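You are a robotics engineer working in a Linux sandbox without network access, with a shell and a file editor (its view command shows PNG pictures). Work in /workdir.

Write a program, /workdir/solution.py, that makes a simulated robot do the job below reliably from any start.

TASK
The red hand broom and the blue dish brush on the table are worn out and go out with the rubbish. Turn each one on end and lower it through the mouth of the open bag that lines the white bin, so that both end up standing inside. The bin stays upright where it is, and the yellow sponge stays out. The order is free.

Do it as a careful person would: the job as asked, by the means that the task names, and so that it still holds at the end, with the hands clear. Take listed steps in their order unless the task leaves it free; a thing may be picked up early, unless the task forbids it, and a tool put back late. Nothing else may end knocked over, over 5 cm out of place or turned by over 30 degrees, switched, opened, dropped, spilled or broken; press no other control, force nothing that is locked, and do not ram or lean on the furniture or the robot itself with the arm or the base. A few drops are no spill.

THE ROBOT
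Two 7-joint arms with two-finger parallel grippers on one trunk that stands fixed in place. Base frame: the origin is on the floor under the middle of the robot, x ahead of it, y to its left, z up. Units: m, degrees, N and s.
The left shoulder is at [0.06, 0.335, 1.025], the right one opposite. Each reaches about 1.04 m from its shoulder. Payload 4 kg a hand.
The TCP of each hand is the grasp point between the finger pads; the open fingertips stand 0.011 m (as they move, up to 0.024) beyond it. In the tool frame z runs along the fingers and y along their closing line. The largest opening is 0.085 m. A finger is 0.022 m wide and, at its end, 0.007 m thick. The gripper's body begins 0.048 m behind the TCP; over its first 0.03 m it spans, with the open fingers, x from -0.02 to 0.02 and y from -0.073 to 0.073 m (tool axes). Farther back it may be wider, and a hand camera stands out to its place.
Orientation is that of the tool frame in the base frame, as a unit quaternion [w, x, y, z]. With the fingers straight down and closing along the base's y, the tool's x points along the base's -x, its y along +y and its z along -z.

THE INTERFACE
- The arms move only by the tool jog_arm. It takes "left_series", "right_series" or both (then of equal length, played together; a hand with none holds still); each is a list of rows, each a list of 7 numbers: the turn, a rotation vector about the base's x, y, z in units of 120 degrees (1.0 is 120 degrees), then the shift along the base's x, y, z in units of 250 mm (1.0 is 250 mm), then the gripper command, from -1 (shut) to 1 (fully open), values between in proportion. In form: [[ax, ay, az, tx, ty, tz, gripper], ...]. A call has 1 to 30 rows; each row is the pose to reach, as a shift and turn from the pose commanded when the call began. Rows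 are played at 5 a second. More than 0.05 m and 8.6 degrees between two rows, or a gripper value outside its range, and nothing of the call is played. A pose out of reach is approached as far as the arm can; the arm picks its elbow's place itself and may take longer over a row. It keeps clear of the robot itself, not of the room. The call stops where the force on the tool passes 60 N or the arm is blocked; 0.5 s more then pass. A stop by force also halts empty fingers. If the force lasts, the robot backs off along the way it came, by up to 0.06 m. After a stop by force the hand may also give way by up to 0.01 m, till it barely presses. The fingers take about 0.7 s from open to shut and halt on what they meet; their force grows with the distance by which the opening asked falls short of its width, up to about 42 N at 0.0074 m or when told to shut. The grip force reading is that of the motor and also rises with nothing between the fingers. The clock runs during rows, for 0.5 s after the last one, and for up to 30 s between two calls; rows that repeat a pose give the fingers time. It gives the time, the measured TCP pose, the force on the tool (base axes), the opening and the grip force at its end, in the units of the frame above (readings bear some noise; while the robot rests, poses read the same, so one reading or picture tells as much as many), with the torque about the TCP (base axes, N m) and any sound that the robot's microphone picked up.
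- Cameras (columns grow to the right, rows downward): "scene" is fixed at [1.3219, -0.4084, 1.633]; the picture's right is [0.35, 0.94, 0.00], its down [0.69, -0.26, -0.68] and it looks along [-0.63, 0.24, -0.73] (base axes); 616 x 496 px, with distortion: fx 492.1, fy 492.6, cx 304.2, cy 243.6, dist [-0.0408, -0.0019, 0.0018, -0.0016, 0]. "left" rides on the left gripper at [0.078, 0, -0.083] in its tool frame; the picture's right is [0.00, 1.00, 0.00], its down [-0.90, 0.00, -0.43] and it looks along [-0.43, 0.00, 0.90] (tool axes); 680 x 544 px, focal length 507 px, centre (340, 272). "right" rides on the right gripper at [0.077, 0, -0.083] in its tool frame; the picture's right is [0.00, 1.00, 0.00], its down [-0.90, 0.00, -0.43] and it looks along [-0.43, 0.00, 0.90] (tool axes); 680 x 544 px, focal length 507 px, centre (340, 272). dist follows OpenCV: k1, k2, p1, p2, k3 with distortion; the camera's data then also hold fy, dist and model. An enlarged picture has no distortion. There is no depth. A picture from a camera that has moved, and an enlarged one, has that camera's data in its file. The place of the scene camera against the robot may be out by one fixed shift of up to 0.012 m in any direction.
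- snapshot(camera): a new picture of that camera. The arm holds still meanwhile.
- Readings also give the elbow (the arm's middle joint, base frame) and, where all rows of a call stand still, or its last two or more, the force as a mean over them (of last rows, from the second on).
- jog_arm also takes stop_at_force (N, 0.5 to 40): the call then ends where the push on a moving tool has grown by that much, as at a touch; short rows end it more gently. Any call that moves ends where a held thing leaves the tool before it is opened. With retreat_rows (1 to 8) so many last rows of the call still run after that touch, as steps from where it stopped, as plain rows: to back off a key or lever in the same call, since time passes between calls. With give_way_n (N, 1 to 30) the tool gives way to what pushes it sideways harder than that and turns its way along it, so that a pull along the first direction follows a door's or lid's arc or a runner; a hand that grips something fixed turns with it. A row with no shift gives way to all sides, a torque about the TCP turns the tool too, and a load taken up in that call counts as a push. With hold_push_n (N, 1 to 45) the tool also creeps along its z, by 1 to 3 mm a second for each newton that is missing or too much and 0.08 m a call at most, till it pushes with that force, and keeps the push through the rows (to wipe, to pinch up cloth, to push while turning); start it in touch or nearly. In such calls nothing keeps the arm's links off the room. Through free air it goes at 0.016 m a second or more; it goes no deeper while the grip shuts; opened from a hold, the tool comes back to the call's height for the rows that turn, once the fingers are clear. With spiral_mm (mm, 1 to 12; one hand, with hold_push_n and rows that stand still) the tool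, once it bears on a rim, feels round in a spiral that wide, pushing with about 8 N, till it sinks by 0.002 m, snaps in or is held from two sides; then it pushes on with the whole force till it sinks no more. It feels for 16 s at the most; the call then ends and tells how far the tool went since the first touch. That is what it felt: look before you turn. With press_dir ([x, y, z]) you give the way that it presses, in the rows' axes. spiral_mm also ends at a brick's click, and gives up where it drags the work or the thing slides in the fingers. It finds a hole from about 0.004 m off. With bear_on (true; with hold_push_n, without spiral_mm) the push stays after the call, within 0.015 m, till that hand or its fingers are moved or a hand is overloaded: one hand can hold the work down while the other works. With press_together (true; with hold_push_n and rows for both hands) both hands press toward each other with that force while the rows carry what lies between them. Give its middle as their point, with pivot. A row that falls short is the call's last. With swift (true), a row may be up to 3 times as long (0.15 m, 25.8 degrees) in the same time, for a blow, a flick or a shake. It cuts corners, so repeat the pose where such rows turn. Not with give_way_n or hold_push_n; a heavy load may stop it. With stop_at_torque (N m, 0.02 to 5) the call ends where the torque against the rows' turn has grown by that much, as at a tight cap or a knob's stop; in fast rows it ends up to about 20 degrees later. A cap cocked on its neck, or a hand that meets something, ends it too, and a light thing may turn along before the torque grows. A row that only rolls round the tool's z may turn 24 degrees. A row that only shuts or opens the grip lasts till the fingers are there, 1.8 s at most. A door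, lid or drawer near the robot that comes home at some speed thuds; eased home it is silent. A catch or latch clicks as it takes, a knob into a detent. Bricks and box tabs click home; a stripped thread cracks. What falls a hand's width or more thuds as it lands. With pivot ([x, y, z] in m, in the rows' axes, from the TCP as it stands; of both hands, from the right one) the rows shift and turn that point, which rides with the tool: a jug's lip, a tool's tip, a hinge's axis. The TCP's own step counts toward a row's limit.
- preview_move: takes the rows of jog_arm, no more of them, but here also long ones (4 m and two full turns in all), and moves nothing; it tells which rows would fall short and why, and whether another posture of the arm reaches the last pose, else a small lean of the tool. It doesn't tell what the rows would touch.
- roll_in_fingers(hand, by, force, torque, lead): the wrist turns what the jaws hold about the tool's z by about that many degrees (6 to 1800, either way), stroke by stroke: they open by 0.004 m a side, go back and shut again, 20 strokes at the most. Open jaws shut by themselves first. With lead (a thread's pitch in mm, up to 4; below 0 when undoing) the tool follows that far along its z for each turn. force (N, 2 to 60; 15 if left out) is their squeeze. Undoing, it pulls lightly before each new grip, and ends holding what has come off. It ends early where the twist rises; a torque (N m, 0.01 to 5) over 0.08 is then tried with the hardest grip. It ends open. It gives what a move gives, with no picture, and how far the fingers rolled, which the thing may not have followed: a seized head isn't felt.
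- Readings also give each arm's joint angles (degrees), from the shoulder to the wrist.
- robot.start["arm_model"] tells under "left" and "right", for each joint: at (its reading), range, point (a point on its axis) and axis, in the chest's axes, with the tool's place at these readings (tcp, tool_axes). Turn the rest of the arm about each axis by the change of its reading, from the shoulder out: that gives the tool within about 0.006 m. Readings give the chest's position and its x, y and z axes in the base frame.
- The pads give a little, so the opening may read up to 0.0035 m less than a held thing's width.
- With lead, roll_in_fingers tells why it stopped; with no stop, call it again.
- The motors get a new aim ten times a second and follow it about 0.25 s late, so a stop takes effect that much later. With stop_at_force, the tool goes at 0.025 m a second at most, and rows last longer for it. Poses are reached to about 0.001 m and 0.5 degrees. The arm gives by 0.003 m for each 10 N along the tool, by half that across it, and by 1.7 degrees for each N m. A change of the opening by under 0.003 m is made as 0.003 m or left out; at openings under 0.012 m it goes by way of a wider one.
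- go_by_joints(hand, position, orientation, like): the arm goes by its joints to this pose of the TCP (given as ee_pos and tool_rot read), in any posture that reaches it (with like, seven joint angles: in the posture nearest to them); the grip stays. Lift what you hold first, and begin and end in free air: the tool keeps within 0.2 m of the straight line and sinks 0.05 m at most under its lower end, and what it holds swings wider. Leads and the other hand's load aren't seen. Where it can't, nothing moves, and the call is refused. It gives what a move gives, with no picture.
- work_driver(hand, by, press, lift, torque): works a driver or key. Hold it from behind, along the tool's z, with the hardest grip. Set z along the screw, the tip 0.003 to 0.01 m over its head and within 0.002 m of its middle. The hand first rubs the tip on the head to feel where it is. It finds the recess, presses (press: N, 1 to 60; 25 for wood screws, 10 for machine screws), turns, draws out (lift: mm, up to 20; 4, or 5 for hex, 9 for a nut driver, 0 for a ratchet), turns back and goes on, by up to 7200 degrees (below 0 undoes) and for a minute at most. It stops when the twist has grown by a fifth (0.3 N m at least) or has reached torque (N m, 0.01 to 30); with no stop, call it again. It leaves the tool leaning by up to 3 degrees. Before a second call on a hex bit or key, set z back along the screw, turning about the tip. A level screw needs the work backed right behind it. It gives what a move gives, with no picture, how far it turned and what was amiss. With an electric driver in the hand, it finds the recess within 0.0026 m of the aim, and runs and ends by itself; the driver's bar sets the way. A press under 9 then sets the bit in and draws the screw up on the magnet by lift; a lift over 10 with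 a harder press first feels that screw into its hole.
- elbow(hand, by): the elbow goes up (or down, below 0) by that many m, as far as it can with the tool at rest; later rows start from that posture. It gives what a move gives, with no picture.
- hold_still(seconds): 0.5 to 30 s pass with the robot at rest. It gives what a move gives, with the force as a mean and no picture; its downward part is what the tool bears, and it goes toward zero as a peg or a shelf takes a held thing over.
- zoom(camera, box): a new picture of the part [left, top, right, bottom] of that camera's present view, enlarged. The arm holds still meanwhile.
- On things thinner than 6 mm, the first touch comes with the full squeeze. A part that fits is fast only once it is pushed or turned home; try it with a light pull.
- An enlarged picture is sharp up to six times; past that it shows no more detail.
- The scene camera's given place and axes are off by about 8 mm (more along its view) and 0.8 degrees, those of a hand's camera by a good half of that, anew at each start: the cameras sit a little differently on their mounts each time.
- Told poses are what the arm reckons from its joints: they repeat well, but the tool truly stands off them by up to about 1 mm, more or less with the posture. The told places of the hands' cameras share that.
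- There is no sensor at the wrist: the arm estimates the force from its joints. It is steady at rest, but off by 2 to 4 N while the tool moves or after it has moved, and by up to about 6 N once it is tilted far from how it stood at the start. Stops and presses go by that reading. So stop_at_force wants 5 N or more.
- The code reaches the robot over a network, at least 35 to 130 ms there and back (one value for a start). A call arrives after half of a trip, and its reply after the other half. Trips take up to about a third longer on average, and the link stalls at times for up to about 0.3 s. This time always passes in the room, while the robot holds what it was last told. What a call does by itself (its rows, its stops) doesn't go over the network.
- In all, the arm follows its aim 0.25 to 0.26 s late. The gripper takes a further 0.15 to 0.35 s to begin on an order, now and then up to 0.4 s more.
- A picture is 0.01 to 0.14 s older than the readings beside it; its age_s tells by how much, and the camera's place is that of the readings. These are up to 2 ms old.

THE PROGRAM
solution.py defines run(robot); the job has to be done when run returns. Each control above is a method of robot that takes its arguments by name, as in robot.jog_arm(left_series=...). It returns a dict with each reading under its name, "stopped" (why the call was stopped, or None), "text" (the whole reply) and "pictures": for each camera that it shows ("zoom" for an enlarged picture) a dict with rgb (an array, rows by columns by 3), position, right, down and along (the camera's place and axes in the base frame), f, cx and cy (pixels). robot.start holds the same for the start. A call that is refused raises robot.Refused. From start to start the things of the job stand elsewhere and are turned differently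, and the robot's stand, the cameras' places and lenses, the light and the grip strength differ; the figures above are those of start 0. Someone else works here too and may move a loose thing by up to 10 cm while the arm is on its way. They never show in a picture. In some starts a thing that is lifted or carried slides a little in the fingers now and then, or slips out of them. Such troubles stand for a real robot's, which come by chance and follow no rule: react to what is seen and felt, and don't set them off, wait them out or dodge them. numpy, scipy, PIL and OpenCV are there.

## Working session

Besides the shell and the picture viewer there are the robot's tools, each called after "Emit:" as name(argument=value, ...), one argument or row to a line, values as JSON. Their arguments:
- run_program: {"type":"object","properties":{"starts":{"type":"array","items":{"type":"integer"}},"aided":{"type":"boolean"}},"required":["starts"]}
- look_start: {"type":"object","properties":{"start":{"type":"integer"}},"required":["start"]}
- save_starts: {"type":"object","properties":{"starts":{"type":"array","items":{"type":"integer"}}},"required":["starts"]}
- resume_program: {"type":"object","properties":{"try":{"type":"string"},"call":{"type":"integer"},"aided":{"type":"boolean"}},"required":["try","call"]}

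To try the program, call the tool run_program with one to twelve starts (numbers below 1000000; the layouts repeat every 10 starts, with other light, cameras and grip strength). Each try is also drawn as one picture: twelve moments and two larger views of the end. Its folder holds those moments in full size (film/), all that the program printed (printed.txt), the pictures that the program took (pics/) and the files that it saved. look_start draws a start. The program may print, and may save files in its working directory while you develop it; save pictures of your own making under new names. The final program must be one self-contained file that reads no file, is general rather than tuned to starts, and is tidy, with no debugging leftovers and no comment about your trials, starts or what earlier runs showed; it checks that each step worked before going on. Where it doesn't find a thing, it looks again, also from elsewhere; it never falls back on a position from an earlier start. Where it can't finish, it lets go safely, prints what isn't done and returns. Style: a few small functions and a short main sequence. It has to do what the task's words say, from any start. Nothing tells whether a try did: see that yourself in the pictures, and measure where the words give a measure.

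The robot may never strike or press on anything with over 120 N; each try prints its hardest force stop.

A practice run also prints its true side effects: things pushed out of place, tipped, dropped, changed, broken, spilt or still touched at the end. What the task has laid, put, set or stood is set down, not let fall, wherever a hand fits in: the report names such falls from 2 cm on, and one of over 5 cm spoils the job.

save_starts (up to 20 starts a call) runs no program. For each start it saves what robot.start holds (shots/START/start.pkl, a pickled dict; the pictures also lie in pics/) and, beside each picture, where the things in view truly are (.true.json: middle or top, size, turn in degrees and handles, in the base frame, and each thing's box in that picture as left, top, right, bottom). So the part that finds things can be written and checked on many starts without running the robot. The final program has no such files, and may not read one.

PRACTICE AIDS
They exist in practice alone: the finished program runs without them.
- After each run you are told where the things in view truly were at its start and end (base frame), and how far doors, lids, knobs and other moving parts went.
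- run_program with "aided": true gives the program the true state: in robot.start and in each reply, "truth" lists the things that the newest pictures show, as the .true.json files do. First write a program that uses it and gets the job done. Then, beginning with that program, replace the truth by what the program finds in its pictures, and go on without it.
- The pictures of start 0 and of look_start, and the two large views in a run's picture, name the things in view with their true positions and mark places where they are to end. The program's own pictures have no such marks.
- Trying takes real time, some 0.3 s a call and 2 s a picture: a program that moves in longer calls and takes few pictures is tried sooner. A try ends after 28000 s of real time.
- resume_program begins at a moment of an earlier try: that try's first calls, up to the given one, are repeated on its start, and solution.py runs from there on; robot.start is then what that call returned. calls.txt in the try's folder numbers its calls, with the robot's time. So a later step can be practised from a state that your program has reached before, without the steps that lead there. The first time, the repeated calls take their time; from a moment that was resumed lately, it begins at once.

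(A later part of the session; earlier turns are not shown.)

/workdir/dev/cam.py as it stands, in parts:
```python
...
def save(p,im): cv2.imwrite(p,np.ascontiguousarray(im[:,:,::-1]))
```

```bash
cd /workdir; cmp solution.py dev/final_065.py && echo same; python -c "import ast;ast.parse(open('solution.py').read())"; wc solution.py
```

```text
same
 1211  7742 61463 solution.py
```

Emit:
run_program(
  starts=[85,86,87,88,89],
)

```text
start 85: the program ran to its end; ended at 1465 s after 845 calls; force stops 0; side effects: none; picture: runs/065_start85/film.png
truly, at the start (base frame, m): hand brush middle [0.757, 0.546, 0.789], turned -88.0 degrees; dish brush middle [0.67, -0.459, 0.77], turned 100.0 degrees; rubbish bin middle [0.732, -0.069, 0.93], turned 173.0 degrees
truly, at the end (base frame, m): hand brush middle [0.761, -0.115, 0.896], turned 55.0 degrees; rubbish bin top [0.732, -0.069, 0.754], turned 173.0 degrees; dish brush middle [0.811, -0.046, 0.875], turned -136.0 degrees
the right arm stopped: stopped in row 6 (right hand): the held thing left the tool; the commanded pose is now the measured one
the dish brush is not in the hand
the left arm stopped: stopped in row 8 (left hand): the held thing left the tool; the commanded pose is now the measured one
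the hand broom is not in the hand
the left arm stopped: stopped in row 12 (left hand): the held thing left the tool; the commanded pose is now the measured one
the left arm stopped: stopped in row 6 (left hand): the held thing left the tool; the commanded pose is now the measured one
the hand broom is not in the hand
the left arm stopped: stopped in row 5 (left hand): the held thing left the tool; the commanded pose is now the measured one
the left arm stopped: stopped in row 17 (left hand): the held thing left the tool; the commanded pose is now the measured one
the hand broom is not in the hand
the left arm stopped: stopped in row 6 (left hand): the held thing left the tool; the commanded pose is now the measured one
the left arm stopped: stopped in row 16 (left hand): the held thing left the tool; the commanded pose is now the measured one
the left arm stopped: stopped in row 4 (left hand): the held thing left the tool; the commanded pose is now the measured one
the hand broom is not in the hand
the hand broom is out of sight
the hand broom is not in the hand
the hand broom is not in the hand
the hand broom is out of sight
the hand broom is out of sight
the hand broom is out of sight
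the hand broom is not in the hand

start 86: the program ran to its end; ended at 248 s after 129 calls; force stops 0; side effects: none; picture: runs/065_start86/film.png
truly, at the start (base frame, m): hand brush middle [0.669, 0.596, 0.789], turned -116.0 degrees; dish brush middle [0.735, -0.418, 0.77], turned -38.0 degrees; rubbish bin middle [0.775, 0.0, 0.93], turned 90.0 degrees
truly, at the end (base frame, m): hand brush middle [0.813, -0.063, 0.894], turned 118.0 degrees; rubbish bin top [0.775, 0.0, 0.754], turned 90.0 degrees; dish brush middle [0.813, 0.062, 0.873], turned -130.0 degrees

start 87: the program ran to its end; ended at 628 s after 353 calls; force stops 0; side effects: none; picture: runs/065_start87/film.png
truly, at the start (base frame, m): hand brush middle [0.886, 0.31, 0.789], turned -93.0 degrees; dish brush middle [0.801, -0.3, 0.77], turned -87.0 degrees; rubbish bin middle [0.825, 0.0, 0.93], turned 90.0 degrees
truly, at the end (base frame, m): hand brush middle [0.811, -0.043, 0.894], turned 27.0 degrees; rubbish bin top [0.825, 0.0, 0.754], turned 90.0 degrees; dish brush middle [0.885, 0.073, 0.865], turned -128.0 degrees
the dish brush is not held where it should be
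the right arm stopped: stopped in row 6 (right hand): the held thing left the tool; the commanded pose is now the measured one
the left arm stopped: stopped in row 18 (left hand): the held thing left the tool; the commanded pose is now the measured one
the hand broom is not in the hand
the left arm stopped: stopped in row 5 (left hand): the held thing left the tool; the commanded pose is now the measured one
the left arm stopped: stopped in row 12 (left hand): the held thing left the tool; the commanded pose is now the measured one

start 88: the program ran to its end; ended at 916 s after 485 calls; force stops 0; side effects: none; picture: runs/065_start88/film.png
truly, at the start (base frame, m): hand brush middle [0.726, 0.385, 0.789], turned -30.0 degrees; dish brush middle [0.752, -0.209, 0.77], turned -164.0 degrees; rubbish bin middle [0.793, 0.034, 0.93], turned 3.0 degrees
truly, at the end (base frame, m): hand brush middle [0.82, 0.073, 0.896], turned -150.0 degrees; rubbish bin top [0.793, 0.034, 0.754], turned 3.0 degrees; dish brush middle [0.882, 0.008, 0.862], turned 109.0 degrees
the dish brush is not in the hand
the dish brush is not in the hand
the right arm stopped: stopped in row 7 (right hand): the held thing left the tool; the commanded pose is now the measured one
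the right arm stopped: stopped in row 7 (right hand): the held thing left the tool; the commanded pose is now the measured one
the dish brush is not in the hand
the left arm stopped: stopped in row 6 (left hand): the held thing left the tool; the commanded pose is now the measured one
the left arm stopped: stopped in row 17 (left hand): the held thing left the tool; the commanded pose is now the measured one
the left arm stopped: stopped in row 3 (left hand): the held thing left the tool; the commanded pose is now the measured one
the hand broom is not in the hand
the left arm stopped: stopped in row 7 (left hand): the held thing left the tool; the commanded pose is now the measured one

start 89: the program ran to its end; ended at 493 s after 288 calls; force stops 0; side effects: dish brush on the floor; picture: runs/065_start89/film.png
truly, at the start (base frame, m): hand brush middle [0.77, 0.186, 0.789], turned 116.0 degrees; dish brush middle [0.634, -0.408, 0.77], turned 31.0 degrees; rubbish bin middle [0.663, -0.079, 0.93], turned 176.0 degrees
truly, at the end (base frame, m): hand brush middle [0.718, -0.115, 0.894], turned 149.0 degrees; dish brush middle [0.545, -0.124, 0.012], turned -158.0 degrees
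the right arm stopped: stopped in row 5 (right hand): the held thing left the tool; the commanded pose is now the measured one
the right arm stopped: stopped in row 3 (right hand): the held thing left the tool; the commanded pose is now the measured one
the right arm stopped: stopped in row 7 (right hand): the held thing left the tool; the commanded pose is now the measured one
the right arm stopped: stopped in row 17 (right hand): the held thing left the tool; the commanded pose is now the measured one
the dish brush was not found
the dish brush was not found
Not done: the dish brush is not in the bin.
```

```bash
cd /workdir; cat runs/065_start89/printed.txt; grep -n "left the tool" runs/065_start89/calls.txt | head; ls runs/065_start89 runs/065_start89/film
```

```text
the right arm stopped: stopped in row 5 (right hand): the held thing left the tool; the commanded pose is now the measured one
the right arm stopped: stopped in row 3 (right hand): the held thing left the tool; the commanded pose is now the measured one
the right arm stopped: stopped in row 7 (right hand): the held thing left the tool; the commanded pose is now the measured one
the right arm stopped: stopped in row 17 (right hand): the held thing left the tool; the commanded pose is now the measured one
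the dish brush was not found
the dish brush was not found
Not done: the dish brush is not in the bin.
runs/065_start89:
calls.txt
film
film.png
pics
printed.txt
solution.py

runs/065_start89/film:
00_0s.png
01_40s.png
02_80s.png
03_117s.png
04_163s.png
05_211s.png
06_300s.png
07_331s.png
08_358s.png
09_405s.png
10_449s.png
11_493s.png
```

View /workdir/runs/065_start89/film.png

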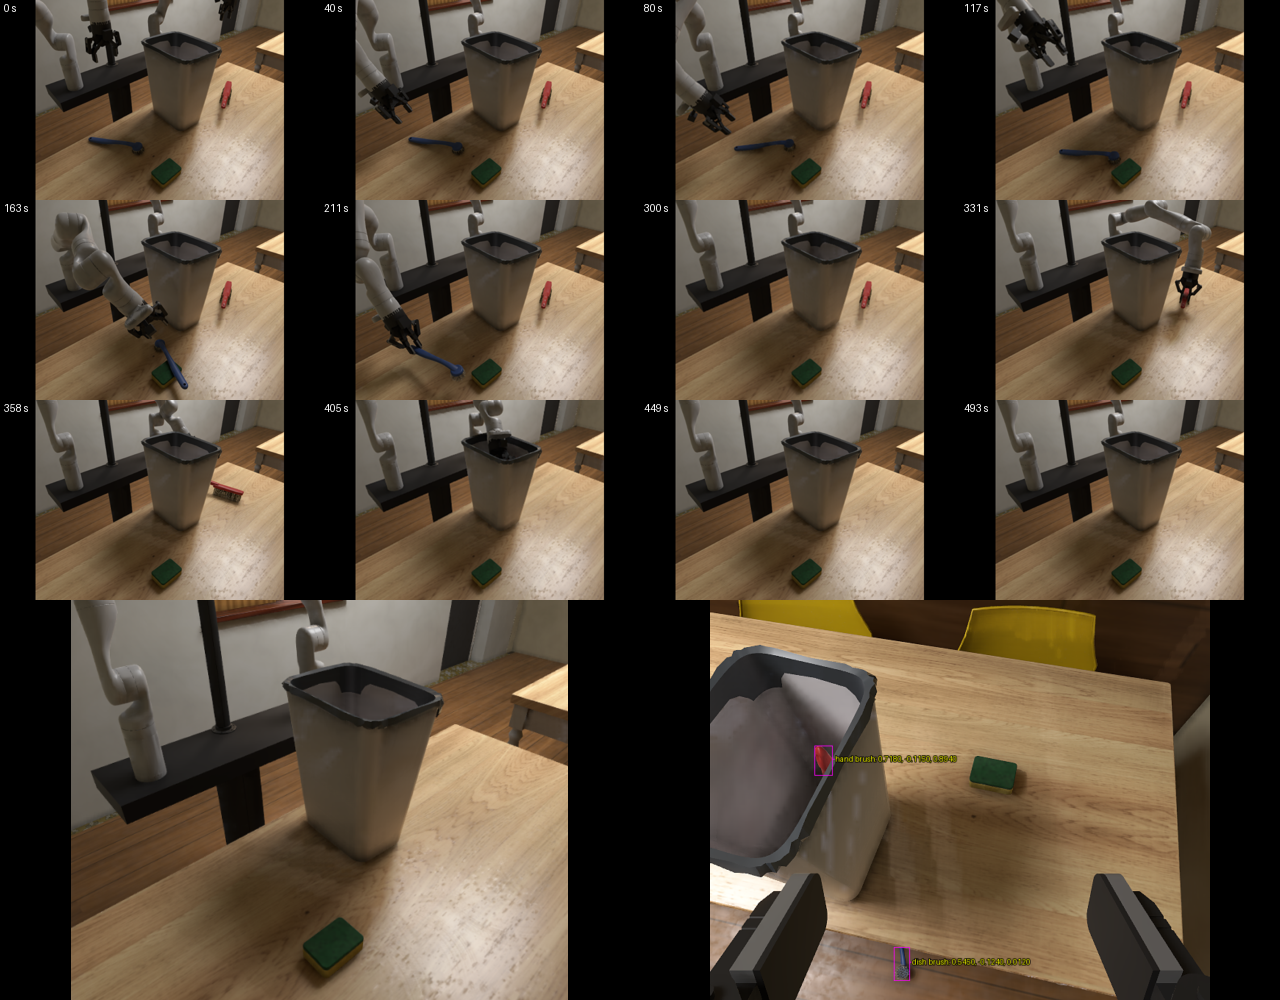

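```bash
cd /workdir; cmp solution.py runs/065_start85/solution.py && echo "solution.py is the version that ran"
python -c "
from PIL import Image
m=Image.new('RGB',(1280,1600))
for i,s in enumerate((85,86,87,88)):
    m.paste(Image.open(f'runs/065_start{s}/film.png').crop((0,600,1280,1000)),(0,400*i))
m.save('/tmp/ends.png')"
```

```text
solution.py is the version that ran
```

View /tmp/ends.png

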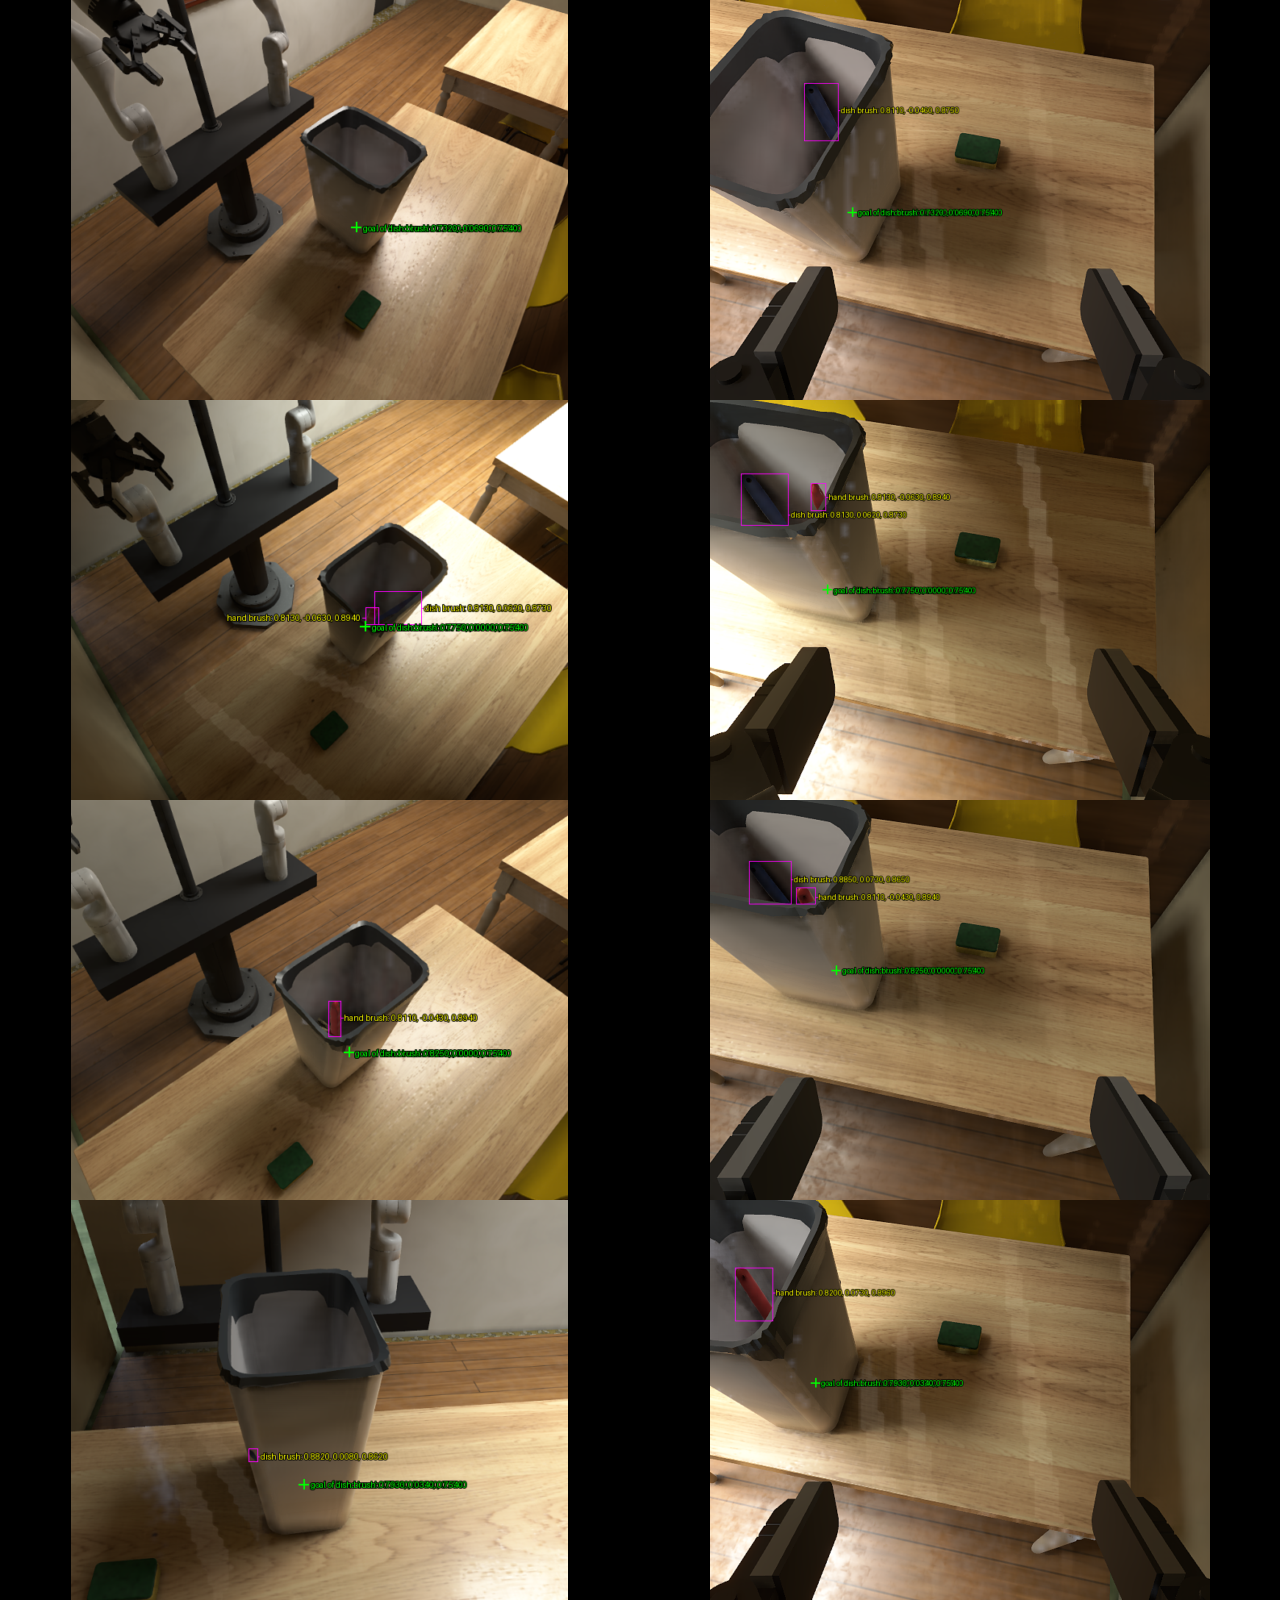

